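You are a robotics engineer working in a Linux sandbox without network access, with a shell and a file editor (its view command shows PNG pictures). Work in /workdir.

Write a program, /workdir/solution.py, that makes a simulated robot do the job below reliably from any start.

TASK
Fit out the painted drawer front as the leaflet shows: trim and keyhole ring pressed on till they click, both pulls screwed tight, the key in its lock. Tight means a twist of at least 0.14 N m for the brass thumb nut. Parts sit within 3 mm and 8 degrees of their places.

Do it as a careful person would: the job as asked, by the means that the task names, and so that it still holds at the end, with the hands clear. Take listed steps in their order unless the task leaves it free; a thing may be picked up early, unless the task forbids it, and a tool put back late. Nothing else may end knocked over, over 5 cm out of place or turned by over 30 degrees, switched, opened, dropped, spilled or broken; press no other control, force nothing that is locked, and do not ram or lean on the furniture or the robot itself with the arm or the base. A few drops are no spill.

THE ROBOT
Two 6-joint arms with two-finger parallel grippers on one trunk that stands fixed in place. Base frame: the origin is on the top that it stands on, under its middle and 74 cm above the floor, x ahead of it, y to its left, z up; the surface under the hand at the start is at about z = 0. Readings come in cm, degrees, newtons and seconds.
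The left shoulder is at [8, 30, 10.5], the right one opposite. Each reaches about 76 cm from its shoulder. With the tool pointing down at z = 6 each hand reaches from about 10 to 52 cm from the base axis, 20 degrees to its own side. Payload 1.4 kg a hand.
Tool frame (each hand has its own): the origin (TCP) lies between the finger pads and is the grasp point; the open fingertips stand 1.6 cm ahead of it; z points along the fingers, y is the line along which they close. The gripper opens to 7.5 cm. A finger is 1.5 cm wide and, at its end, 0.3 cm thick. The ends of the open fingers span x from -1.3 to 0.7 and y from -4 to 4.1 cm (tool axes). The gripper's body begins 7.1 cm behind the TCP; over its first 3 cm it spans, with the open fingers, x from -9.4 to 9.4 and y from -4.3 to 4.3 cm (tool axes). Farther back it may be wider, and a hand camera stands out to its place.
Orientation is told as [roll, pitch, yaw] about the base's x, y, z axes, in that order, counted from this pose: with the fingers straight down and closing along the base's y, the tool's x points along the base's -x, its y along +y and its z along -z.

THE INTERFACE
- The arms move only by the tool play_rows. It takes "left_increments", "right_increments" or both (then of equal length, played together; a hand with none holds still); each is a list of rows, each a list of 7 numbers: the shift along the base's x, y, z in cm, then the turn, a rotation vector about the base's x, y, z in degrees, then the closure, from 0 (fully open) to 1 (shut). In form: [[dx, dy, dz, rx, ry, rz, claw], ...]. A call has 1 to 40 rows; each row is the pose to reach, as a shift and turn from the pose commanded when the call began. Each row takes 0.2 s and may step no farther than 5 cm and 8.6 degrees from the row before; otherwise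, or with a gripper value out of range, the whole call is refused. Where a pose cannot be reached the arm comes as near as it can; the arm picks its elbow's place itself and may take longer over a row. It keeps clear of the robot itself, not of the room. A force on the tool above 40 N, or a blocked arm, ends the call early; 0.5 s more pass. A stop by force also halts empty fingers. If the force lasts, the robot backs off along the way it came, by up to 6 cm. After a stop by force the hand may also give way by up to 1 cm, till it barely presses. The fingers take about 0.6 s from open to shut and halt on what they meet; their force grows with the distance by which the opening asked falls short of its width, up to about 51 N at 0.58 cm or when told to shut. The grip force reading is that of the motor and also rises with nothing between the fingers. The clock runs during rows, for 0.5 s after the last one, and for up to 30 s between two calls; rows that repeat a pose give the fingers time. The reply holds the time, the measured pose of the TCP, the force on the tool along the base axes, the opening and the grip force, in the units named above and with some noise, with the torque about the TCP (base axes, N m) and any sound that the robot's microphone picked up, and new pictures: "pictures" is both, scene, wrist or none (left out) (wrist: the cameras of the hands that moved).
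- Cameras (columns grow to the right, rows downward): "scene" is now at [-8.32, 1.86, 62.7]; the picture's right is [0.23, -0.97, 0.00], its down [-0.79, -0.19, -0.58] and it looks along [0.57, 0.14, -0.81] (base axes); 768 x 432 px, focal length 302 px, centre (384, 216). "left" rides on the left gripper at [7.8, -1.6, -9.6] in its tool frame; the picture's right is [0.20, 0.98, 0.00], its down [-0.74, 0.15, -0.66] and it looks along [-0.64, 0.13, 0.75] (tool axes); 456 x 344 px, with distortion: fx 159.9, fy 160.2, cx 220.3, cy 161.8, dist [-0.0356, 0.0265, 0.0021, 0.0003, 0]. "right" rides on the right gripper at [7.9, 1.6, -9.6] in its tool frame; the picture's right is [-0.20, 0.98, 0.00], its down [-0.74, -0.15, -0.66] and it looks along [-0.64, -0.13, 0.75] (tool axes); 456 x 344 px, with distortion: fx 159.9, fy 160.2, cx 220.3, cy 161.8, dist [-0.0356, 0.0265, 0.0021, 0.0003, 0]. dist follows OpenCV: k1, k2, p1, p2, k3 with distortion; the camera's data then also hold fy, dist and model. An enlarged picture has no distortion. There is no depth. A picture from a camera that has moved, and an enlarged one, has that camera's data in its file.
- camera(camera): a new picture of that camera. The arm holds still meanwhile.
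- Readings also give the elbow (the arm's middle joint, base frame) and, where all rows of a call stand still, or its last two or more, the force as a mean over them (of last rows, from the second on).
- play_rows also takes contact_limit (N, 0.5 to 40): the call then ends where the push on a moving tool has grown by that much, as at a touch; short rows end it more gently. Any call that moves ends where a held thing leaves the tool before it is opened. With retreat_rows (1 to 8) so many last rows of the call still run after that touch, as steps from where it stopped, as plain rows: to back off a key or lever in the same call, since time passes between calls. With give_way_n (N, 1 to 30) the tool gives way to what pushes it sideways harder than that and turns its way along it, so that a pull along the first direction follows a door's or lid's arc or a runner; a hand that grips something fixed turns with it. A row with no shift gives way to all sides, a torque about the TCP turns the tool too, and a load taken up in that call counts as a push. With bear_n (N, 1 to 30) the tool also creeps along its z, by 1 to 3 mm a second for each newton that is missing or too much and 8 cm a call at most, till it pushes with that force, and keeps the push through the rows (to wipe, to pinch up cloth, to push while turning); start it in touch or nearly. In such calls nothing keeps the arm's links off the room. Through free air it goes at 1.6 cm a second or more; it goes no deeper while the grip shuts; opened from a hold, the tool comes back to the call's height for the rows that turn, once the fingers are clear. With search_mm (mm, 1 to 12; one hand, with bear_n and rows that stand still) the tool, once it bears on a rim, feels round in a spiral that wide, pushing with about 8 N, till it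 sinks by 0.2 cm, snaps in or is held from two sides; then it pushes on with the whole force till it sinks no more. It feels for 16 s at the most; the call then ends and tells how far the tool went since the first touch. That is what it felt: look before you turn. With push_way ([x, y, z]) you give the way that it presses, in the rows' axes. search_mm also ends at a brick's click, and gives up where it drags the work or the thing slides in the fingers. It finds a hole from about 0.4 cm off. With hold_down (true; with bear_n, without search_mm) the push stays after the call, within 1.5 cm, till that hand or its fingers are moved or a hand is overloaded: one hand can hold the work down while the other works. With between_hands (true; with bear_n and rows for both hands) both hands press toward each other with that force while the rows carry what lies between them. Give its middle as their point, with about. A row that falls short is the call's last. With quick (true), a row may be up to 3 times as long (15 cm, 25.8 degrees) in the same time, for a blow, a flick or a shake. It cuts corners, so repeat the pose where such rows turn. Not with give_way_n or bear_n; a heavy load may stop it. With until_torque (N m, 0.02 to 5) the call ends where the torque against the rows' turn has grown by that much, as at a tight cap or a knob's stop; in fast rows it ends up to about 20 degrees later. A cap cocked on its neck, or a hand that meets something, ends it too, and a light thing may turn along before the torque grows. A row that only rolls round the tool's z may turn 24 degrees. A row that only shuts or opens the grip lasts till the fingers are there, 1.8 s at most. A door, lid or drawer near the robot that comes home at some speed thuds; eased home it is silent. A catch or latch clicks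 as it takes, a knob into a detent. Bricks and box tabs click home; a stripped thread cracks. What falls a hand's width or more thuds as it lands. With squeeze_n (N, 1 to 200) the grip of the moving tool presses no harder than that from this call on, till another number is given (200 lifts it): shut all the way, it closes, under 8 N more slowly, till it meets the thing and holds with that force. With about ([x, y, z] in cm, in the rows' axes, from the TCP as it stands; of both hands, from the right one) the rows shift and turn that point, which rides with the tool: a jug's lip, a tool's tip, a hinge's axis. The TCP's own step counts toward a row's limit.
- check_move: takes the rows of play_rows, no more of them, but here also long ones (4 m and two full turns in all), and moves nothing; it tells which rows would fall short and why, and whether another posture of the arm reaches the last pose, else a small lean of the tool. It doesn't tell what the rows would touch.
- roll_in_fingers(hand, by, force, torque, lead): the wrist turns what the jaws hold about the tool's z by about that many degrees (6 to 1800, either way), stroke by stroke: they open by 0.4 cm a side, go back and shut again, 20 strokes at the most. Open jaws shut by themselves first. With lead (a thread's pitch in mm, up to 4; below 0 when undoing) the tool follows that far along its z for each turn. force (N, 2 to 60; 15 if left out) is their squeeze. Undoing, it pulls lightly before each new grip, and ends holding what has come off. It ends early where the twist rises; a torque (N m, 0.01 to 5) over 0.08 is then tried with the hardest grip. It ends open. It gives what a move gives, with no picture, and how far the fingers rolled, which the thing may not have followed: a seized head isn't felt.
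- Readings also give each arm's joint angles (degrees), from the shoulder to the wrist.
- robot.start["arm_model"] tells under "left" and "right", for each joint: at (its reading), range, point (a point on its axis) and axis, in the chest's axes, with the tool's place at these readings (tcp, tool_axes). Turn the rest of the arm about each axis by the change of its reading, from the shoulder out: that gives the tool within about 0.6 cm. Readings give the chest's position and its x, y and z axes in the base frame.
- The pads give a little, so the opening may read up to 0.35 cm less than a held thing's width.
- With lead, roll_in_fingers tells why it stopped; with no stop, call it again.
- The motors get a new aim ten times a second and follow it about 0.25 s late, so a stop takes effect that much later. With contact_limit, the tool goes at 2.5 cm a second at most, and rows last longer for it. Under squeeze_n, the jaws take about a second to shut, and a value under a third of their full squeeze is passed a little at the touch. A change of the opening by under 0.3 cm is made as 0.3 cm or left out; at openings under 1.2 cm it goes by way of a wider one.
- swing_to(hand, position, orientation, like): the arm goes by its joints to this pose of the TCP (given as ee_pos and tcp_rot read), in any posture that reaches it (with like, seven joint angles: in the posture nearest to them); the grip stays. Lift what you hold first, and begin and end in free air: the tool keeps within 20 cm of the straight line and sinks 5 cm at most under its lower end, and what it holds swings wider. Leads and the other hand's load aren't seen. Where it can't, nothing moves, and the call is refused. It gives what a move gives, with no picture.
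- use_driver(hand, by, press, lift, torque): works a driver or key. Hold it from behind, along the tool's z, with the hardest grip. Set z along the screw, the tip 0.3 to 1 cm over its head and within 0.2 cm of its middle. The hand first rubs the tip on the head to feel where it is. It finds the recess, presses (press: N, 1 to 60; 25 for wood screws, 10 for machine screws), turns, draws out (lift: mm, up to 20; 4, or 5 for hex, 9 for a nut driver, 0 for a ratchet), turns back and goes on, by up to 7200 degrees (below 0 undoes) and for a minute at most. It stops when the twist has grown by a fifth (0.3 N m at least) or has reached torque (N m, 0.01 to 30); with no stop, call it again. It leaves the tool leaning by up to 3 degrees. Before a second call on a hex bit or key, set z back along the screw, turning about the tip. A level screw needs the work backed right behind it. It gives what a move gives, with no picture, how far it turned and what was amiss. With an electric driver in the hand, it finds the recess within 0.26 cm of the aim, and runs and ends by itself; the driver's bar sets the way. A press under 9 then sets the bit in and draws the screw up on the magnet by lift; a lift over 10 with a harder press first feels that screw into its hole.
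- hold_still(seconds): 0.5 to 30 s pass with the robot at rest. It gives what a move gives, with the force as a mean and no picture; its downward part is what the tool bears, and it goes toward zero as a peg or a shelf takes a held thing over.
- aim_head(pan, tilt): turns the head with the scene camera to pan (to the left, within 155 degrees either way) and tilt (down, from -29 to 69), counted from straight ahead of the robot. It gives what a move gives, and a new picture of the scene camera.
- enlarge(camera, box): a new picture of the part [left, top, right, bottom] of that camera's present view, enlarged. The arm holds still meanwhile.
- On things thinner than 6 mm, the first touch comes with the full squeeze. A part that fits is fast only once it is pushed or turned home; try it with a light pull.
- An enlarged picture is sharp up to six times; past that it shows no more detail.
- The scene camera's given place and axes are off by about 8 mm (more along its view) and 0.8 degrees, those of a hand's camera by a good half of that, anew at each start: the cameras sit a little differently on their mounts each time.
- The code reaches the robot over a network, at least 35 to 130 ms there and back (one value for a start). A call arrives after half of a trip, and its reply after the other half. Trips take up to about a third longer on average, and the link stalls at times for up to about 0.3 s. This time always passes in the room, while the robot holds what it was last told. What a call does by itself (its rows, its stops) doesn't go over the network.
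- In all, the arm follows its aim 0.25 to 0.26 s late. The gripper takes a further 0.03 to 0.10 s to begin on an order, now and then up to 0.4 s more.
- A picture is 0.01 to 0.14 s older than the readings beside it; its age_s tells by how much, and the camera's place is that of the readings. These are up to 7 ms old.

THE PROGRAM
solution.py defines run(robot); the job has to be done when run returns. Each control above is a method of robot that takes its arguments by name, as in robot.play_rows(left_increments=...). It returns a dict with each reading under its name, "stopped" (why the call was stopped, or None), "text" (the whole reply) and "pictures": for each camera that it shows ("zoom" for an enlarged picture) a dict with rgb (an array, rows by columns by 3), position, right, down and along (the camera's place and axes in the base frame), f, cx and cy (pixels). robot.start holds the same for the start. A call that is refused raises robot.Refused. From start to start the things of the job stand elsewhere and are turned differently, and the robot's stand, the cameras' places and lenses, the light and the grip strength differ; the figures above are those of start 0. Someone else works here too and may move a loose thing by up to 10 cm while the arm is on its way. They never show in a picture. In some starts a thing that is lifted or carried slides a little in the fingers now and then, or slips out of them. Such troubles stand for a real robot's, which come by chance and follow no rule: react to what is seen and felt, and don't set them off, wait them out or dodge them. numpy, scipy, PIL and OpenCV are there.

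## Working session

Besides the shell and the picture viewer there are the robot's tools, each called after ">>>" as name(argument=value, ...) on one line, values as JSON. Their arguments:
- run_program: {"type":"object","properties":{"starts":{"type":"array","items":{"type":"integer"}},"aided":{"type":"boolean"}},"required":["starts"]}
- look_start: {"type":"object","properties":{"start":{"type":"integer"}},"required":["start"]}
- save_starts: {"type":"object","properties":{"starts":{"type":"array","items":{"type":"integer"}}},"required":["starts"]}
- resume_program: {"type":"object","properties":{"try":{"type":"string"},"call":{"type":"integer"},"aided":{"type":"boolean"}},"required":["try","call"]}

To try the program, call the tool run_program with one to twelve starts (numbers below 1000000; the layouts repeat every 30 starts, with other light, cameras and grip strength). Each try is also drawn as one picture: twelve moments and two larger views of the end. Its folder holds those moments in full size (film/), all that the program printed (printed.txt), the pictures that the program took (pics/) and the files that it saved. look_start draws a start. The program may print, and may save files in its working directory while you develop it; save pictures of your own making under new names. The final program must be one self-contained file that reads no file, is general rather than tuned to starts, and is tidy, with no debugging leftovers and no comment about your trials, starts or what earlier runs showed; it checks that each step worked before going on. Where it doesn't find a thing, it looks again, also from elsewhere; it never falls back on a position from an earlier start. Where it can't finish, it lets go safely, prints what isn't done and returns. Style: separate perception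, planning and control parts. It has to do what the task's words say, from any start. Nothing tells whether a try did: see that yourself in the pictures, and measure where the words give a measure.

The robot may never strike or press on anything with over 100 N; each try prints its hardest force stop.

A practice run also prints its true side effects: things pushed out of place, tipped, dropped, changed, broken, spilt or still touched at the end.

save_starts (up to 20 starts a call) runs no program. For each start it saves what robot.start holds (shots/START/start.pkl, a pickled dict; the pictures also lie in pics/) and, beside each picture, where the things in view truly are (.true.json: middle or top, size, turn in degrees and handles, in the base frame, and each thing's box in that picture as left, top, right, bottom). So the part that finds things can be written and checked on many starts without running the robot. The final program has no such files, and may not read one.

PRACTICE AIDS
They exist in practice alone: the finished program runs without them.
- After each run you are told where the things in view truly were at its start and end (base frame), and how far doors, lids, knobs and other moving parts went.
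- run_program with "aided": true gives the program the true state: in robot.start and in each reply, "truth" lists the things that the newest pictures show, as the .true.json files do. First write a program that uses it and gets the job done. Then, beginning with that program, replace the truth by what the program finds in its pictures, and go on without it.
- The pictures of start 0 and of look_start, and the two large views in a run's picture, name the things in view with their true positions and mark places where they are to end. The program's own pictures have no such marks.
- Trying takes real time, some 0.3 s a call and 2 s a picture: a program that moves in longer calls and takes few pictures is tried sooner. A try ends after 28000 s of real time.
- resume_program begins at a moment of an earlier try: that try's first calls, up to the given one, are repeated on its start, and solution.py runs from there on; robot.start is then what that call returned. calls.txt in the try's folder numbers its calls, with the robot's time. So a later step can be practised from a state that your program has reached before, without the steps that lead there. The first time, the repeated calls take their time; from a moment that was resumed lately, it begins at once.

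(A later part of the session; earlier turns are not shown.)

```bash
cd /workdir && cat src/p35*.py src/p28*.py
```

```text
# ======================================================================================
# Perception: finding the kit and its loose parts
# ======================================================================================

# The tones of the parts' materials, how widely they scatter, and the materials that have them.
LOOKS = [((0.28, 1.0, 2.35), (0.07, 0.22, 0.17), ("brass", "brass_face", "bore", "gold", "orange")),
         ((0.29, 0.41, 2.05), (0.06, 0.1, 0.17), ("walnut", "walnut_side")),
         ((-0.7, -0.18, 2.3), (0.2, 0.2, 0.18), ("teal", "teal_side")),
         ((0.08, 0.18, 2.36), (0.04, 0.09, 0.1), ("key", "key_face"))]
LOOK_OF = np.array([next((i for i, look in enumerate(LOOKS) if name in look[2]), -1) for name in MATERIALS])
GROUND_SCATTER = np.array([0.035, 0.08, 0.13], np.float32)
SEARCHED = rectangle(30, 55, (5, 0))


def within(points, outline):
    return np.all((points[..., :2] > outline.min(axis=0)) & (points[..., :2] < outline.max(axis=0)), axis=-1)


def is_upright_key(kind, pose):
    return kind is KEY and tilt_of(pose) < 45


def in_socket(kind, pose, sockets=(KEY_IN_HOLDER, *KEY.seats)):
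    """Whether this is the key in its holder or its lock, the only places where it can stand."""
    return is_upright_key(kind, pose) and any(np.linalg.norm((pose - socket)[:2, 3]) < 0.8 for socket in sockets)


def in_holder(kind, pose):
    return in_socket(kind, pose, [KEY_IN_HOLDER])


def leeway(kind, pose):
    """The covariance of the pose of a part that is believed to rest so."""
    if in_socket(kind, pose):
        shift, rise, tilt = (0.03, 0.02, 3) if in_holder(kind, pose) else (0.03, 0.15, 1.5)
    else:
        shift, rise, tilt = 0.5, 0.15, 8 if tilt_of(pose) > 5 else 3
    return spread(np.array([shift, shift, rise]), np.array([tilt, tilt, 10]), lever=in_socket(kind, pose) * Z_AXIS)


def find_kit(view):
    """The fit of the kit to a view given in the base frame, by way of the board's paint."""
    cell, half = 0.5, 140
    places = np.dstack([*(np.indices((2 * half, 2 * half)) - half) * cell + [[[30]], [[0]]],
                        np.full((2 * half, 2 * half), -TABLE_LEVEL)])
    pixels = view.project(places)
    warmth = tones(view.sample(pixels))[..., :2].sum(axis=2)
    painted = (warmth > np.median(warmth) + 0.7) & view.inside(pixels)
    guesses = []
    for yaw in range(-45, 46, 3):
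        stencil = np.zeros((121, 121), np.float32)
        corners = apply(flat_pose(0, 0, 0, yaw), at_height(BOARD_OUTLINE, 0))[:, 1::-1] / cell + 60
        cv2.fillPoly(stencil, [np.round(corners).astype(np.int32)], 1)
        stencil = 2 * stencil - cv2.dilate(stencil, np.ones((9, 9)))
        cover = cv2.filter2D(painted.astype(np.float32), -1, stencil, borderType=cv2.BORDER_CONSTANT)
        guesses.append((cover.max(), flat_pose(*places.reshape(-1, 3)[cover.argmax()], yaw)))
    guess = max(guesses, key=lambda guess: guess[0])[1]
    return fit_shape([view], KIT, guess, spread(np.array([1.5, 1.5, 0.8]), np.array([0.8, 0.8, 2])), 9, enough=0.8, tries=12)


def find_leaflet(view):
    """The pose of the leaflet that stands behind the sheet, by the brightness of its margin."""
    along, ends = np.linspace(0.05, 0.95, 10), np.ones(10)
    shares, widths = np.r_[along, along, ends, 0 * ends], np.r_[ends, -ends, 2 * along - 1, 2 * along - 1]
    outward = leaflet_points(np.repeat([0, 0, 1, -1], 10) / 60, np.repeat([1, -1, 0, 0], 10) / 42)
    places = np.array(list(itertools.product(np.arange(23.5, 36, 0.4), np.arange(-25, 25, 0.5), [TABLE_LEVEL])))
    guesses = []
    for yaw in range(-10, 11, 2):
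        inner, outer = (view.project(places[:, None] + apply(flat_pose(0, 0, 0, yaw), leaflet_points(shares, widths) + side * outward))
                        for side in SIGNS[::-1])
        steps = np.clip(tones(view.sample(inner))[..., 2] - tones(view.sample(outer))[..., 2], -0.1, 0.1)
        scores = (steps * view.inside(outer)).sum(axis=1)
        guesses.append((scores.max(), flat_pose(*places[scores.argmax()], yaw)))
    return max(guesses, key=lambda guess: guess[0])[1]


def smooth_field(places, values, scatter):
    """A polynomial function of place through most of the values."""
    x, y = ((places[:, :2] - places[:, :2].mean(axis=0)) / (places[:, :2].std(axis=0) + 2)).T.astype(np.float32)
    terms = np.stack([np.ones_like(x), x, y, x * x, x * y, y * y, x ** 3, x ** 4], axis=1)
    middle, some = np.median(values, axis=0), slice(None, None, len(x) // 2000 + 1)
    factors = np.zeros((8, 3))
    for width in (8, 5, 3, 2, 1.5, 1.5):
        misses = (values[some] - middle - terms[some] @ factors) / (scatter * width)
        weighted = terms[some] / (1 + (misses ** 2).sum(axis=1, keepdims=True)) ** 2
        factors = np.linalg.solve(weighted.T @ terms[some] + 2 * np.eye(8), weighted.T @ (values[some] - middle))
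    return middle + terms @ factors.astype(np.float32)


class Finder:
    """Finds the parts that a view shows besides the known scenery and the bodies of the robot."""

    def __init__(self, view, scenery, relief, robot):
        self.view, self.scenery, self.relief, self.robot = view, [(scenery, np.eye(4))], relief, robot
        self.coarse = coarse = view.halved() if view.focal > 250 else view
        drawing = Drawing(coarse, self.scenery + robot)
        materials, self.levels = drawing.material_map(), drawing.level_map()
        self.places = coarse.on_level(np.dstack(np.indices(materials.shape)[::-1]) + 0.5, self.levels[..., None])
        tone = tones(coarse.smooth)
        sheet = materials == MATERIALS.index("sheet")
        if sheet.sum() > 200:
            tone += tones(COLOURS["sheet"]) - np.median(tone[sheet], axis=0)
        self.table = materials == MATERIALS.index("table")
        self.strangeness = np.full(materials.shape, np.nan, np.float32)
        for name in (*GROUNDS, "ply_edge", "block_side", "paint_side"):
            shown = materials == MATERIALS.index(name)
            usual = shown & within(self.places, rectangle(24, 49, (3, 0)))
            if usual.sum() > 30:
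                field = smooth_field(self.places[usual], tone[usual], GROUND_SCATTER)
                expected = np.tile(np.median(field, axis=0), (shown.sum(), 1))
                expected[usual[shown]] = field
                self.strangeness[shown] = np.linalg.norm((tone[shown] - expected) / GROUND_SCATTER, axis=1)
        self.odds = np.array([np.minimum(self.strangeness, 4.0) - np.linalg.norm((tone - np.float32(mean)) / np.float32(scatter), axis=2)
                              for mean, scatter, _ in LOOKS])
        self.odds = np.clip(np.nan_to_num(self.odds) / 1.5, -1, 1)
        borders = cv2.morphologyEx(materials, cv2.MORPH_GRADIENT, np.ones((3, 3))) > 0
        self.odds[:, borders] *= 0.45

    def clutter(self):
        """A relief of the foreign things on the table, whose height is guessed."""
        pixels = self.coarse.project(Relief.places())
        foreign = self.coarse.sample(pixels, (self.table & (self.strangeness > 2.5)).astype(np.uint8)) * self.coarse.inside(pixels)
        foreign = cv2.morphologyEx(foreign, cv2.MORPH_OPEN, Relief.brush(0.9))
        foreign = cv2.morphologyEx(foreign, cv2.MORPH_CLOSE, np.ones((31, 31)))
        relief = Relief()
        relief.heights += 4 * foreign
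        return relief

    def stencils(self, kind, pose):
        """The corner of a window round the part, and for each look the pixels in it that would have it."""
        low, high = self.coarse.window(apply(pose, kind.shape.corners), 1)
        looks = LOOK_OF[Drawing(self.coarse.cropped(low, high), [(kind.shape, pose)]).material_map()]
        return low, [(look, (looks == look).astype(np.float32)) for look in np.unique(looks) if look >= 0]

    def support(self, kind, pose, reach):
        """The best shift of the part within the reach, the pixels that then speak for it, and its area."""
        low, stencils = self.stencils(kind, pose)
        if not stencils:
            return np.zeros(2), 0, 1
        first = np.maximum(low - reach, 0)
        last = low + stencils[0][1].shape[::-1] + reach
        window = np.s_[first[1]:last[1], first[0]:last[0]]
        odds = self.odds[(slice(None), *window)]
        higher = self.levels[window] > apply(pose, kind.shape.points)[:, 2].min() + 0.5
        least = np.where(higher, -0.15, -1).astype(np.float32)
        shared = odds[[look for look, _ in stencils]].max(axis=0)
        votes = sum(cv2.matchTemplate(np.maximum((odds[look] + shared) / 2, least), stencil, cv2.TM_CCORR)
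                    for look, stencil in stencils)
        _, most, _, corner = cv2.minMaxLoc(votes)
        return first + corner - low, most, sum(stencil.sum() for _, stencil in stencils)

    def guesses(self, kind, rows, columns):
        """The likeliest poses of a kind of part on a blob of pixels."""
        pixels, level = np.c_[columns, rows] + 0.5, self.levels[rows, columns].min()
        places = self.coarse.on_level(pixels, level + 0.7)
        middle, centre = places.mean(axis=0), (kind.shape.low + kind.shape.high) / 2
        along = np.linalg.eigh(np.cov(places[:, :2].T))[1][:, 1]
        reach = (np.ptp(pixels, axis=0) / 2).astype(int) + 3
        best, step = [], 30 if kind.shape.radius < 2 else 15
        for tilt in kind.rests:
            found = []
            for yaw in np.arange(0, 360 / (kind.symmetry if tilt % 180 == 0 else 1), step):
                axes = rotation((np.degrees(np.arctan2(along[1], along[0])) + yaw) * Z_AXIS) @ rotation(tilt * Y_AXIS)
                height = level - ((kind.shape.points - centre) @ axes[2]).min()
                pose = make_pose(axes, self.coarse.on_level(pixels.mean(axis=0), height) - axes @ centre)
                shift, votes, area = self.support(kind, pose, reach)
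                if area > 6 * len(pixels):
                    break
                target = self.coarse.on_level(pixels.mean(axis=0) + shift, height)
                found.append((votes / self.coarse.scale(middle) ** 2, votes / area, make_pose(axes, target - axes @ centre)))
            best += sorted(found, key=lambda guess: -guess[0])[:2 if tilt % 180 else 1 if kind.spins > 1 else 4]
        return best

    def counted_off(self, kind, pose):
        """A moulding's beads all look alike: shifts it by as many of them as puts its ends where the picture shows them."""
        beads, shifts = round(2 * kind.shape.high[1]), np.arange(-4, 5) * BEAD_PITCH
        middles = np.outer(np.arange(beads + 8) - (beads + 7) / 2, BEAD_PITCH * Y_AXIS)
        places = apply(pose, middles[:, None] + box_points((-0.35, -0.2, 0.1), (0.35, 0.2, 1.0)))
        pixels = self.coarse.project(places)
        odds = self.coarse.sample(pixels, self.odds[:2].max(axis=0)) * self.coarse.inside(pixels)
        sums = np.convolve(odds.reshape(-1, 4, 2).min(axis=2).mean(axis=1), np.ones(beads), "valid")
        return pose @ flat_pose(0, shifts[np.argmax(sums - 0.25 * np.abs(shifts))], 0)

    def fitted(self, kind, pose, expected=False):
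        """The part of this kind that fits best near the pose. If it isn't expected there, its colours must fit too."""
        if is_upright_key(kind, pose) and not in_socket(kind, pose):
            return Part(kind, pose, 0.0)
        width = 0.7 * self.view.scale(pose[:3, 3])
        view = self.view.cropped(*self.view.window(apply(pose, kind.shape.corners), width + 12))
        fit = fit_shape([view], kind.shape, pose, leeway(kind, pose), width, self.scenery, self.robot,
                        SURE_QUALITY if expected else 0, 12 if kind is KEY else 5)
        if kind in MOULDINGS:
            fit.pose = self.counted_off(kind, fit.pose)
        _, votes, area = self.support(kind, fit.pose, 0)
        quality = fit.match * (1 if expected else min(1, max(votes, 0) / area / 0.6))
        return Part(kind, fit.pose, quality, max(votes, 1) * (max(fit.match, 0.01) / self.coarse.scale(pose[:3, 3])) ** 2)

    def refitted(self, part):
        """The part as this picture shows it, if it still lies about where it was believed to."""
        poses = turns_of(KEY_IN_HOLDER, 8)[:4] if in_holder(part.kind, part.pose) else [part.pose]
        return max((self.fitted(part.kind, pose, True) for pose in poses), key=lambda fit: fit.quality)

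    def explain(self, kinds, rows, columns):
        """The parts that could make a blob, the likeliest first."""
        guesses = [(*guess, kind) for kind in kinds for guess in self.guesses(kind, rows, columns) if guess[1] > 0.15]
        most = max((guess[0] for guess in guesses), default=0)
        parts = [self.fitted(kind, landing) for area, _, pose, kind in guesses if area > 0.55 * most
                 for landing in self.relief.landings(kind.shape, pose, pose[:3, 3] - self.view.pose[:3, 3])]
        parts = [part for part in parts if part.quality > LEAST_QUALITY and self.view.shows(part.outline())]
        return sorted(parts, key=lambda part: -part.evidence)

    def strike_out(self, part, blobs):
        drawn = Drawing(self.coarse, [(part.kind.shape, part.pose)]).ids > 0
        about = cv2.dilate(drawn.astype(np.uint8), np.ones((5, 5))) > 0
        self.odds[:, drawn], self.strangeness[about], blobs[about] = 0, 0, 0

    def search(self, kinds, expected=()):
        """For each thing in view that may be one of these kinds of part, the ways to explain it."""
        looks = np.unique([LOOK_OF[MATERIALS.index(piece.material)] for kind in kinds for piece in kind.shape.pieces])
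        blobs = ((self.odds[looks].max(axis=0) > 0.5) & within(self.places, SEARCHED)).astype(np.uint8)
        blobs = cv2.morphologyEx(cv2.morphologyEx(blobs, cv2.MORPH_CLOSE, np.ones((3, 3))), cv2.MORPH_OPEN, np.ones((3, 3)))
        refits = [self.refitted(part) for part in expected]
        things = [[part] for part in refits if part.is_sure()]
        for thing in things:
            self.strike_out(thing[0], blobs)
        for _ in range(60):
            count, labels, sizes, middles = cv2.connectedComponentsWithStats(blobs)
            areas = [size / self.coarse.scale(self.places[int(row), int(column)]) ** 2
                     for size, (column, row) in zip(sizes[1:, cv2.CC_STAT_AREA], middles[1:])]
            if count < 2 or max(areas) < 1.0:
                break
            rows, columns = np.nonzero(labels == 1 + np.argmax(areas))
            parts = self.explain(kinds, rows, columns)
            if parts:
                things.append(parts)
                self.strike_out(parts[0], blobs)
            else:
                blobs[rows, columns] = 0
        for part in refits:
            same = [thing for thing in things if np.linalg.norm(thing[0].middle() - part.middle()) < 1.5]
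            if not same:
                things.append([part])
            elif part.quality > LEAST_QUALITY and not part.is_sure():
                same[0][:] = sorted([*same[0], part], key=lambda other: -other.evidence)
        return things


def survey(bench, view, robot, doubted=()):
    """Adds to the bench the parts that the view shows, and looks anew at those in doubt."""
    kinds = [kind for kind in LEAFLET_ORDER if kind is not KEY and bench.free_seats(kind)] or [KEY]
    hidden = (Drawing(view, robot).ids > 0).astype(np.uint8)
    plain = [part for part in bench.loose() if view.shows(part.outline()) and view.scale(part.middle()) > 10
             and view.sample(view.project(part.outline()[None]), hidden).mean() < 0.2]
    expected = [part for part in bench.loose() if part in doubted or part in plain and part.quality < SURE_QUALITY]
    finder = Finder(view, bench.scenery(expected), bench.relief(expected), robot)
    bench.revise(finder.search(kinds, expected), expected)
    return finder


class Relief:
    """The heights of things that stand on the table, on a grid."""
    CELL, CORNER, CELLS = 0.15, np.array([-36.0, -66.0]), (560, 880)

    def __init__(self, pieces=()):
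        self.heights = np.full(self.CELLS, TABLE_LEVEL, np.float32)
        for piece in sorted(pieces, key=lambda piece: piece.points[:, 2].max()):
            cells = (((piece.points[:, :2] - self.CORNER) / self.CELL - 0.5)[:, ::-1] * 16).astype(np.int32)
            outline = cv2.convexHull(cells) if piece.normal is None else cells
            cv2.fillPoly(self.heights, [outline], float(piece.points[:, 2].max()), shift=4)
        self.widened = {}

    @classmethod
    def places(cls):
        """The middle of each cell, on the table."""
        grid = (np.stack(np.indices(cls.CELLS, np.float32), axis=-1) + 0.5) * cls.CELL + cls.CORNER
        return np.dstack([grid, np.full(cls.CELLS, TABLE_LEVEL)])

    @classmethod
    def brush(cls, radius):
        size = 2 * int(round(radius / cls.CELL)) + 1
        return cv2.getStructuringElement(cv2.MORPH_ELLIPSE, (size, size))

    def height(self, points, margin=0.0):
        """The greatest height within the margin round each point; with a margin below zero, the least."""
        if margin not in self.widened:
            self.widened[margin] = (cv2.dilate if margin > 0 else cv2.erode)(self.heights, self.brush(abs(margin)))
        rows, columns = (np.clip(((points[..., axis] - self.CORNER[axis]) / self.CELL).astype(int), 0, self.CELLS[axis] - 1)
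                         for axis in range(2))
        return self.widened[margin][rows, columns]

    def clearance(self, points, margin=0.0):
        """How far the lowest point of each set of points stays above things."""
        return (points[..., 2] - self.height(points, margin)).min(axis=-1)

    def unsunk(self, shape, pose):
        """The pose, raised where it has been measured a little too low."""
        depth = -self.clearance(apply(pose, shape.skin), -0.3)
        return raised(pose, depth * (0 < depth < 0.45))

    def landings(self, shape, pose, way):
        """The poses, along the way through the given one, in which the shape comes to lie on something."""
        way = way / -way[2]
        poses = np.array([shifted(pose, way * depth) for depth in np.arange(-6, 6, 0.2)])
        rooms = self.clearance(carry_points(poses, shape.skin), -0.15)
        touches = np.flatnonzero((rooms[:-1] > 0) & (rooms[1:] <= 0))
        return [shifted(poses[index], way * min(rooms[index], 0.2)) for index in touches]

    def flat_spots(self, radius):
        """Places on and in front of the sheet where a disc of that radius would lie flat."""
        spots = np.array(list(itertools.product(np.arange(-18, 20), np.arange(-40, 41))))
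        disc = np.vstack([circle(r, count=int(10 * r) + 1) for r in np.arange(radius, 0, -0.6)])
        heights = self.height(spots[:, None] + disc, 0.45)
        return np.c_[spots, heights[:, 0]][np.ptp(heights, axis=1) < 0.05]


class Bench:
    """What is known to be on the table."""

    def __init__(self):
        self.parts, self.refuted, self.made = [], [], {}
        self.leaflet, self.clutter = [], Relief()
        self.expect_key()

    def expect_key(self):
        """The key is hard to make out from afar, so it is looked for in its holder."""
        if not any(part.kind is KEY for part in self.parts):
            self.parts.append(Part(KEY, KEY_IN_HOLDER, 1.0))

    def loose(self, kind=None):
        return [part for part in self.parts if part.seat is None and kind in (None, part.kind)]

    def free_seats(self, kind):
        return [seat for seat in kind.seats if not any(part.seat is seat for part in self.parts)]

    def seats_under(self, part):
        return [seat for seat in self.free_seats(part.kind) if part.kind.is_on(part.pose, seat)]

    def knows_all(self, quality=0.0):
        """Whether as many loose parts have been seen, and that well, as the board has free seats for."""
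        return sum(part.quality > quality for part in self.loose()) == sum(len(self.free_seats(kind)) for kind in LEAFLET_ORDER)

    def forget(self, part):
        self.parts = [other for other in self.parts if other is not part]

    def refute(self, part):
        """Forgets a part that hasn't been where or as it was seen, and distrusts its place."""
        self.forget(part)
        self.refuted.append(part.pose[:3, 3])

    def doubts(self, part):
        return sum(np.linalg.norm(place - part.pose[:3, 3]) < 2 for place in self.refuted)

    def revise(self, things, outdated):
        """Takes in newly seen things, each a list of the parts that it may be, the likeliest first.

        Each thing becomes one part at most, and of each kind no more are kept than the board has seats for.
        """
        things = things + [[part] for part in self.loose() if part not in outdated]
        options = []
        for index, thing in enumerate(things):
            options += [(part.quality * (part.evidence / thing[0].evidence) ** 2 * 0.8 ** self.doubts(part), index, part)
                        for part in thing]
        chosen = {}
        for merit, index, part in sorted(options, key=lambda option: -option[0]):
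            room = len(self.free_seats(part.kind)) - sum(other.kind is part.kind for other in chosen.values())
            if index not in chosen and room > 0 and merit > LEAST_QUALITY:
                chosen[index] = part
        self.parts = [part for part in self.parts if part.seat is not None] + list(chosen.values())

    def remembered(self, make, parts):
        key = (make, len(self.leaflet), *((part.kind.name, part.pose.tobytes(), part.seat is None) for part in parts))
        if key not in self.made:
            pieces = KIT.pieces + self.leaflet
            for part in parts:
                pieces += moved(part.kind.shape.pieces, part.pose, 0 if part.seat is None else 0.3)
            self.made = dict([*self.made.items()][-3:] + [(key, make(pieces))])
        return self.made[key]

    def scenery(self, without=()):
        """The kit and the parts as one shape, in which the edges of loose parts don't count."""
        return self.remembered(Shape, [part for part in self.parts if part not in without])

    def relief(self, without=()):
        return self.remembered(Relief, [part for part in self.parts if part not in without])
```

```bash
cd /workdir && cat src/p25*.py src/p27*.py
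```

```text
# ======================================================================================
# Models: the kit, its parts and the gripper
# The kit frame has its origin on the middle of the board's top, x away from the robot, y to its left.
# ======================================================================================

SHEET_LEVEL, TABLE_LEVEL = -2.0, -3.4
SHEET_OUTLINE, BOARD_OUTLINE = rectangle(16.44, 41.93, (5.78, 0)), rectangle(8.95, 23.94)
SIGNS = (1, -1)
LONG_SEAT_X, SHORT_SEAT_Y, LONG_PEG, SHORT_PEG = 7.1, 22.1, 15.0, 3.0
STUD_X, STUD_YS, STUD_HEIGHT = 1.6, (10.3, 16.7), 1.75
BARREL, BARREL_HEIGHT, LOCK_DEPTH = (0.4, 0.0), 0.8, 2.0
PEG_HEIGHT, BEAD_PITCH = 0.69, 0.99
LEAF_SEAT = (0.555, 4.42)
LEAF_PEGS = ((1.3, 4.7), (-1.1, 3.8))
LEAF_OUTLINE = np.c_[
    [3.59, 2.12, 1.89, 0.81, 0.30, -0.59, -1.20, -1.90, -2.41, -3.19,
     -3.49, -2.27, -1.32, -0.80, 0.18, 0.81, 1.49, 2.11, 2.50, 3.00],
    [1.72, 1.54, 2.11, 1.65, 2.12, 1.45, 1.71, 0.85, 0.92, -0.14,
     -1.35, -2.04, -1.65, -2.12, -1.46, -1.72, -0.86, -0.91, 0.04, 0.25]]
PLATE_QUARTER = np.array([(1.4, 0.6), (1.7, 1.42), (1.2, 2.2), (1.68, 3.12), (1.19, 4.0), (1.29, 4.71), (0.58, 5.42)])
PLATE_THICKNESS, EYE_THICKNESS, EYE_SPACING = 0.5, 0.6, 3.2
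KEY_BOW, KEY_HOLDER = 4.6, (20.3, -38.5)
LEAFLET_LEAN = 33


def peg(centre):
    return (lathe([(0.3, 0), (0.3, PEG_HEIGHT - 0.11)], "peg", centre, 20)
            + lathe([(0.3, PEG_HEIGHT - 0.11), (0.2, PEG_HEIGHT)], "peg_top", centre, 20))


def board_pieces():
    pieces = prism(BOARD_OUTLINE, SHEET_LEVEL, 0, "paint", "paint_side", weight=0)[:-1]
    pieces += face(BOARD_OUTLINE, 0, "paint", weight=0.3)
    pegs = []
    for s in SIGNS:
        pieces += face(rectangle(0.63, 19.73, (s * LONG_SEAT_X, 0)), 0, "bare")
        pieces += face(rectangle(4.73, 0.63, (0, s * SHORT_SEAT_Y)), 0, "bare")
        pieces += face((0.87 * LEAF_OUTLINE + [0.5, 4.445]) * [1, s], 0, "bare")
        pegs += [(x, s * y) for x, y in LEAF_PEGS]
        for t in SIGNS:
            pieces += face(circle(1.405, (s * LONG_SEAT_X, t * SHORT_SEAT_Y)), 0, "bare")
            pegs += [(s * LONG_SEAT_X, t * SHORT_SEAT_Y), (s * LONG_SEAT_X, t * LONG_PEG),
                     (s * SHORT_PEG, t * SHORT_SEAT_Y)]
        for y in STUD_YS:
            pieces += lathe([(0.3, 0), (0.3, STUD_HEIGHT - 0.23), (0.2, STUD_HEIGHT)], "steel", (STUD_X, s * y), 20)
    pieces += [piece for centre in pegs for piece in peg(centre)]
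    pieces += lathe([(0.584, 0), (0.584, BARREL_HEIGHT)], "barrel", BARREL)
    pieces += face(circle(0.584, BARREL), BARREL_HEIGHT, "bright_steel") + face(circle(0.29, BARREL), BARREL_HEIGHT, "hole")
    return pieces


def block(half_x, half_y, centre, height, weight=0.0):
    return prism(rectangle(half_x, half_y, centre), SHEET_LEVEL, SHEET_LEVEL + height, "block", "block_side", weight=weight)


def sheet_pieces():
    """The plywood sheet with the jig round the board and the rests of the pulls and the key."""
    pieces = prism(SHEET_OUTLINE, TABLE_LEVEL, SHEET_LEVEL, "sheet", "ply_edge", weight=0)[:-1]
    pieces += face(SHEET_OUTLINE, SHEET_LEVEL, "sheet", weight=0.5)
    for s in SIGNS:
        pieces += block(0.8, 4.29, (1.1, s * 33.5), 0.45, 0.3)
        for t in SIGNS:
            pieces += block(0.65, 2.0, (s * 9.75, t * 22.05), 1.2) + block(2.68, 0.65, (s * 7.73, t * 24.7), 1.2)
            pieces += block(2.08, 0.29, (-7.2, s * 34.5 + t * 2.2), 0.8)
    return pieces + block(1.4, 1.4, KEY_HOLDER, 2.0, 0.5)


def moulding_pieces(length):
    pieces = prism(rectangle(0.785, length / 2 - 0.02), 0, 1.03, "walnut", "walnut_side")
    for y in np.linspace(-1, 1, length) * (length / 2 - 0.595):
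        pieces += bead(0.437, 1.14, 0.22, "gold", (0, y))
    return pieces


def disc(radius, height, side, end):
    return face(circle(radius), 0, end, -1) + lathe([(radius, 0), (radius, height)], side) + face(circle(radius), height, end)


def washer(radius, bore, height, side, end):
    return disc(radius, height, side, end) + face(circle(bore), height, "bore") + face(circle(bore), 0, "bore", -1)


def rosette_pieces():
    pieces = disc(1.69, 1.07, "walnut_side", "walnut") + bead(0.48, 1.24, 0.24, "orange")
    return pieces + [piece for centre in circle(0.983, count=8) for piece in bead(0.368, 1.24, 0.18, "gold", centre)]


def leaf_pieces(side):
    return prism(LEAF_OUTLINE * [1, side], 0, 1.11, "teal", "teal_side")


def plate_pieces():
    half = np.vstack([[(1.89, 0)], PLATE_QUARTER, [(0, 6)], PLATE_QUARTER[::-1] * [-1, 1]])
    pieces = prism(np.vstack([half, -half]), 0, 0.47, "brass_face", "brass")
    for s in SIGNS:
        hole = circle(0.355, (0, s * EYE_SPACING))
        pieces += face(hole, 0.47, "bore") + face(hole, 0, "bore", -1)
    boss = lathe([(0.9, 0.47), (0.9, 1.15), (0.5, 1.4)], "brass_face")[0]
    return pieces + [Piece(boss.points * [1, 1.6, 1], boss.material, None, boss.level, 0)]


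def bail_pieces():
    arm = np.array([(-0.7, 3.2, 0.3, 0.27), (-1.57, 3.29, 0.3, 0.28), (-2.71, 3.61, 0.3, 0.37), (-3.8, 3.1, 0.3, 0.465),
                    (-4.16, 1.95, 0.3, 0.385), (-4.3, 1.16, 0.3, 0.385)])
    knuckle = lathe([(0.46, -1.17), (0.77, -0.68), (0.77, 0.68), (0.46, 1.17)], "brass")
    pieces = moved(knuckle, make_pose(rotation(90 * X_AXIS), (-4.3, 0, 0.3)))
    for s in SIGNS:
        eye = washer(0.85, 0.36, EYE_THICKNESS, "brass", "brass_face")
        pieces += tube(arm * [1, s, 1, 1], "brass") + moved(eye, flat_pose(0, s * EYE_SPACING, 0))
    return pieces


def nut_pieces():
    return (lathe([(1.135, 0.12), (1.135, 1.025)], "brass")
            + lathe([(0.795, 1.6), (0.605, 2.085)], "bore") + lathe([(0.605, 2.085), (0.12, 2.4)], "brass_face"))


def key_pieces():
    bow = moved(washer(1.2, 0.55, 0.5, "key", "key_face"), make_pose(rotation(90 * Y_AXIS), (-0.25, 0, KEY_BOW)))
    return lathe([(0.12, 0), (0.23, 0.15), (0.23, KEY_BOW - 1.19)], "key") + bow


def leaflet_points(shares, widths):
    """Points of the leaning leaflet, from its foot (share 0) up to its head (share 1)."""
    return np.multiply.outer(shares, 31 * rotation(LEAFLET_LEAN * Y_AXIS)[:, 2]) + np.multiply.outer(widths, 21.2 * Y_AXIS)


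def leaflet_pieces():
    """The leaflet, a little enlarged, as a flight of narrow strips."""
    return [Piece(leaflet_points(share + np.array([-1, -1, 1, 1]) / 60, np.array([-1, 1, 1, -1]) * 1.03), "paper",
                  rotation(LEAFLET_LEAN * Y_AXIS) @ -X_AXIS, -8, 0) for share in np.linspace(0, 1, 41)]


KIT = Shape(sheet_pieces() + board_pieces())

OPEN_GAP, FINGERTIP = 7.5, 1.45
FINGER_TIP = [(0.62, 0, 1.38), (0.57, 0.294, 1.38), (-0.51, 0, 1.385), (-0.51, 0.294, 1.385)]
FINGER_WAIST = [(-0.03, 0, -1.33), (0.61, 0.769, -1.34), (-1.77, 0, -0.04), (-1.77, 0.615, -0.04)]
FINGER_ROOT = [(-0.73, 0.271, -4.94), (0.665, 2.458, -5.41), (-5.39, 0.271, -3.92), (-5.39, 1.966, -3.92)]


def box_points(low, high):
    return np.array(list(itertools.product(*zip(low, high))), float)


def finger_pieces(gap):
    return [Piece((np.array(points) + [0, gap / 2, 0]) * [1, s, 1], "finger")
            for s in SIGNS for points in (FINGER_TIP + FINGER_WAIST, FINGER_WAIST + FINGER_ROOT)]


def limbs_shape(limbs):
    """Rods round limbs, given as (start, end, radius), that only hide things."""
    rods = [piece for start, end, radius in limbs for piece in tube([(*start, radius), (*end, radius)], "finger")]
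    return Shape(moved(rods, np.eye(4), 0))


def gripper_shape(gap):
    """The fingers, whose edges count, and the carriages and housing, which only hide things."""
    reach = gap / 2 + 2.7
    boxes = [((-6.2, -reach, -7.5), (0.7, reach, -5.6)), ((-8, -5.2, -13), (0, 5.2, -7))]
    return Shape(finger_pieces(gap) + [Piece(box_points(*box), "finger", None, -8, 0) for box in boxes])


@dataclass(eq=False)
class Kind:
    """A kind of part. Its frame has its origin under it and z up, as it sits on the board."""
    name: str
    shape: Shape
    fixing: str            # "click", "lay", "screw" or "insert"
    seats: list            # its places on the board
    holes: list            # where it goes over its pegs, studs or barrel
    entry: float           # the height above its seat at which it first meets them
    symmetry: int          # how many turns about z leave it looking the same
    pinches: list          # (middle of the pads, the tool's turns about z, width, cost); turn 0 closes along y
    floor: float = 0.25    # fingertips that come from above stay over this
    play: float = 1.4      # the fingers come opened this much wider than it is
    drop: float = 0.0      # it is let go this high above its seat
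    rests: tuple = (0,)    # the tilts about y at which it may be found
    stops: tuple = (0,)    # the tilts at which it may be put down for a new grasp
    rights: float = 0.0    # let go at this tilt, it still falls back on its base
    sight: float = 0.0     # the camera sees its lower end from this many degrees off its axis
    bites: tuple = ((0, 0), (-0.36, 5))    # (how much farther the fingers may reach than the pinch says, cost)

    @property
    def spins(self):
        """The turns about z that stand in for further pinches of a round part."""
        return self.symmetry if self.symmetry > 2 else 1

    def hole_offsets(self, pose, seat):
        """How far the holes of a part in this pose are from their places on the seat."""
        holes = at_height(self.holes, 0)
        return apply(pose, holes) - apply(nearest_turn(seat, self.symmetry, pose), holes)

    def is_on(self, pose, seat):
        """Whether a part in this pose has gone onto the pegs, studs or barrel of the seat."""
        offsets = self.hole_offsets(pose, seat)
        highest = {"lay": 0.35, "screw": self.entry + 0.2}.get(self.fixing, self.entry - 0.2)
        aside = np.linalg.norm(offsets[:, :2], axis=1).max()
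        return tilt_of(pose) < 10 and aside < (0.6 if self.fixing == "insert" else 0.35) and offsets[:, 2].max() < highest


LEAST_QUALITY, SURE_QUALITY = 0.3, 0.72


@dataclass(eq=False)
class Part:
    kind: Kind
    pose: np.ndarray
    quality: float = 0.5   # how well a picture has shown it to lie so
    evidence: float = 1.0  # how much of that picture it explains
    seat: np.ndarray = None

    def is_sure(self):
        """A tilted part looks much alike at other tilts, so it takes a better match to be sure of it."""
        return self.quality > (SURE_QUALITY if tilt_of(self.pose) < 15 else 0.9)

    def outline(self):
        return apply(self.pose, self.kind.shape.skin)

    def middle(self):
        return apply(self.pose, (self.kind.shape.low + self.kind.shape.high) / 2)


def across(width, z, places=(0,), pegs=np.inf):
    """Pinches across a long part, the dearer the farther they are from its middle."""
    return [((0, y, z), (90, -90), width, 0.4 * abs(y) + 6 * (y / pegs) ** 2) for y in places]


def mirrored(y):
    return [(0, s * y) for s in SIGNS]


PULL_Y = sum(STUD_YS) / 2
NUT_SEAT_Z = PLATE_THICKNESS + EYE_THICKNESS
LONG_MOULDING = Kind(
    "long moulding", Shape(moulding_pieces(40)), "click", [flat_pose(s * LONG_SEAT_X, 0, 0) for s in SIGNS],
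    mirrored(LONG_PEG), PEG_HEIGHT, 2, across(1.56, 0.65, (0, 2, -2, 4, -4, 7, -7), LONG_PEG))
SHORT_MOULDING = Kind(
    "short moulding", Shape(moulding_pieces(10)), "click", [flat_pose(0, s * SHORT_SEAT_Y, 0, 90) for s in SIGNS],
    mirrored(SHORT_PEG), PEG_HEIGHT, 2, across(1.56, 0.65, (0, 1.5, -1.5, 3, -3), SHORT_PEG))
MOULDINGS = [LONG_MOULDING, SHORT_MOULDING]
ROSETTE = Kind(
    "rosette", Shape(rosette_pieces()), "click",
    [flat_pose(s * LONG_SEAT_X, t * SHORT_SEAT_Y, 0) for s in SIGNS for t in SIGNS],
    [(0, 0)], PEG_HEIGHT, 8, [((0, 0, 0.65), (0, 15, 30), 3.38, 0)], rests=(0, 37, 90, 180), stops=(0, 90, 180), rights=45)
LEAVES = [Kind(
    name, Shape(leaf_pieces(s)), "click", [flat_pose(LEAF_SEAT[0], s * LEAF_SEAT[1], 0)],
    (np.array(LEAF_PEGS) - LEAF_SEAT) * [1, s], PEG_HEIGHT, 1, [((0, 0, 0.65), (s * 22, s * 22 + 180), 3.7, 0)])
    for name, s in (("left leaf", 1), ("right leaf", -1))]
RING = Kind(
    "keyhole ring", Shape(washer(1.3, 0.62, 0.9, "brass", "brass_face")), "click", [flat_pose(*BARREL, 0)],
    [(0, 0)], BARREL_HEIGHT, 24, [((0, 0, 0.6), (0,), 2.58, 0)], floor=0.2,
    rests=(0, 45, 90), stops=(0, 90), rights=45)
PLATE = Kind(
    "back plate", Shape(plate_pieces()), "lay", [flat_pose(STUD_X, s * PULL_Y, 0) for s in SIGNS],
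    mirrored(EYE_SPACING), STUD_HEIGHT, 2, across(3.8, 0.2), floor=-0.3, play=0.9, drop=0.55)
BAIL = Kind(
    "bail", Shape(bail_pieces()), "lay", [flat_pose(STUD_X, s * PULL_Y, PLATE_THICKNESS) for s in SIGNS],
    mirrored(EYE_SPACING), STUD_HEIGHT - PLATE_THICKNESS, 1, [((-4.3, 0, 0.3), (90, -90), 1.54, 0)], floor=-0.15, drop=0.15)
NUT = Kind(
    "thumb nut", Shape(nut_pieces()), "screw", [flat_pose(STUD_X, s * y, NUT_SEAT_Z) for s in SIGNS for y in STUD_YS],
    [(0, 0)], STUD_HEIGHT - NUT_SEAT_Z, 24, [((0, 0, 0.6), (0,), 2.2, 0)], floor=0.2, drop=0.55,
    rests=(0, 90, 120), stops=(0, 90, 120), rights=30)
KEY = Kind(
    "key", Shape(key_pieces()), "insert", [flat_pose(*BARREL, BARREL_HEIGHT - LOCK_DEPTH)], [(0, 0)], LOCK_DEPTH, 2,
    across(0.45, KEY_BOW) + [((x, 0, KEY_BOW), (0, 180), 2.4, 8) for x in (0.3, -0.3)],
    rests=(0, 90), stops=(90,), sight=26, bites=((0.7, 0), (0, 5), (-0.36, 8)))
KEY_IN_HOLDER, BESIDE_HOLDER = flat_pose(*KEY_HOLDER, SHEET_LEVEL), np.array([-3.8, 10.5, 0.1])
LEAFLET_ORDER = [*MOULDINGS, ROSETTE, *LEAVES, RING, PLATE, BAIL, NUT, KEY]
```

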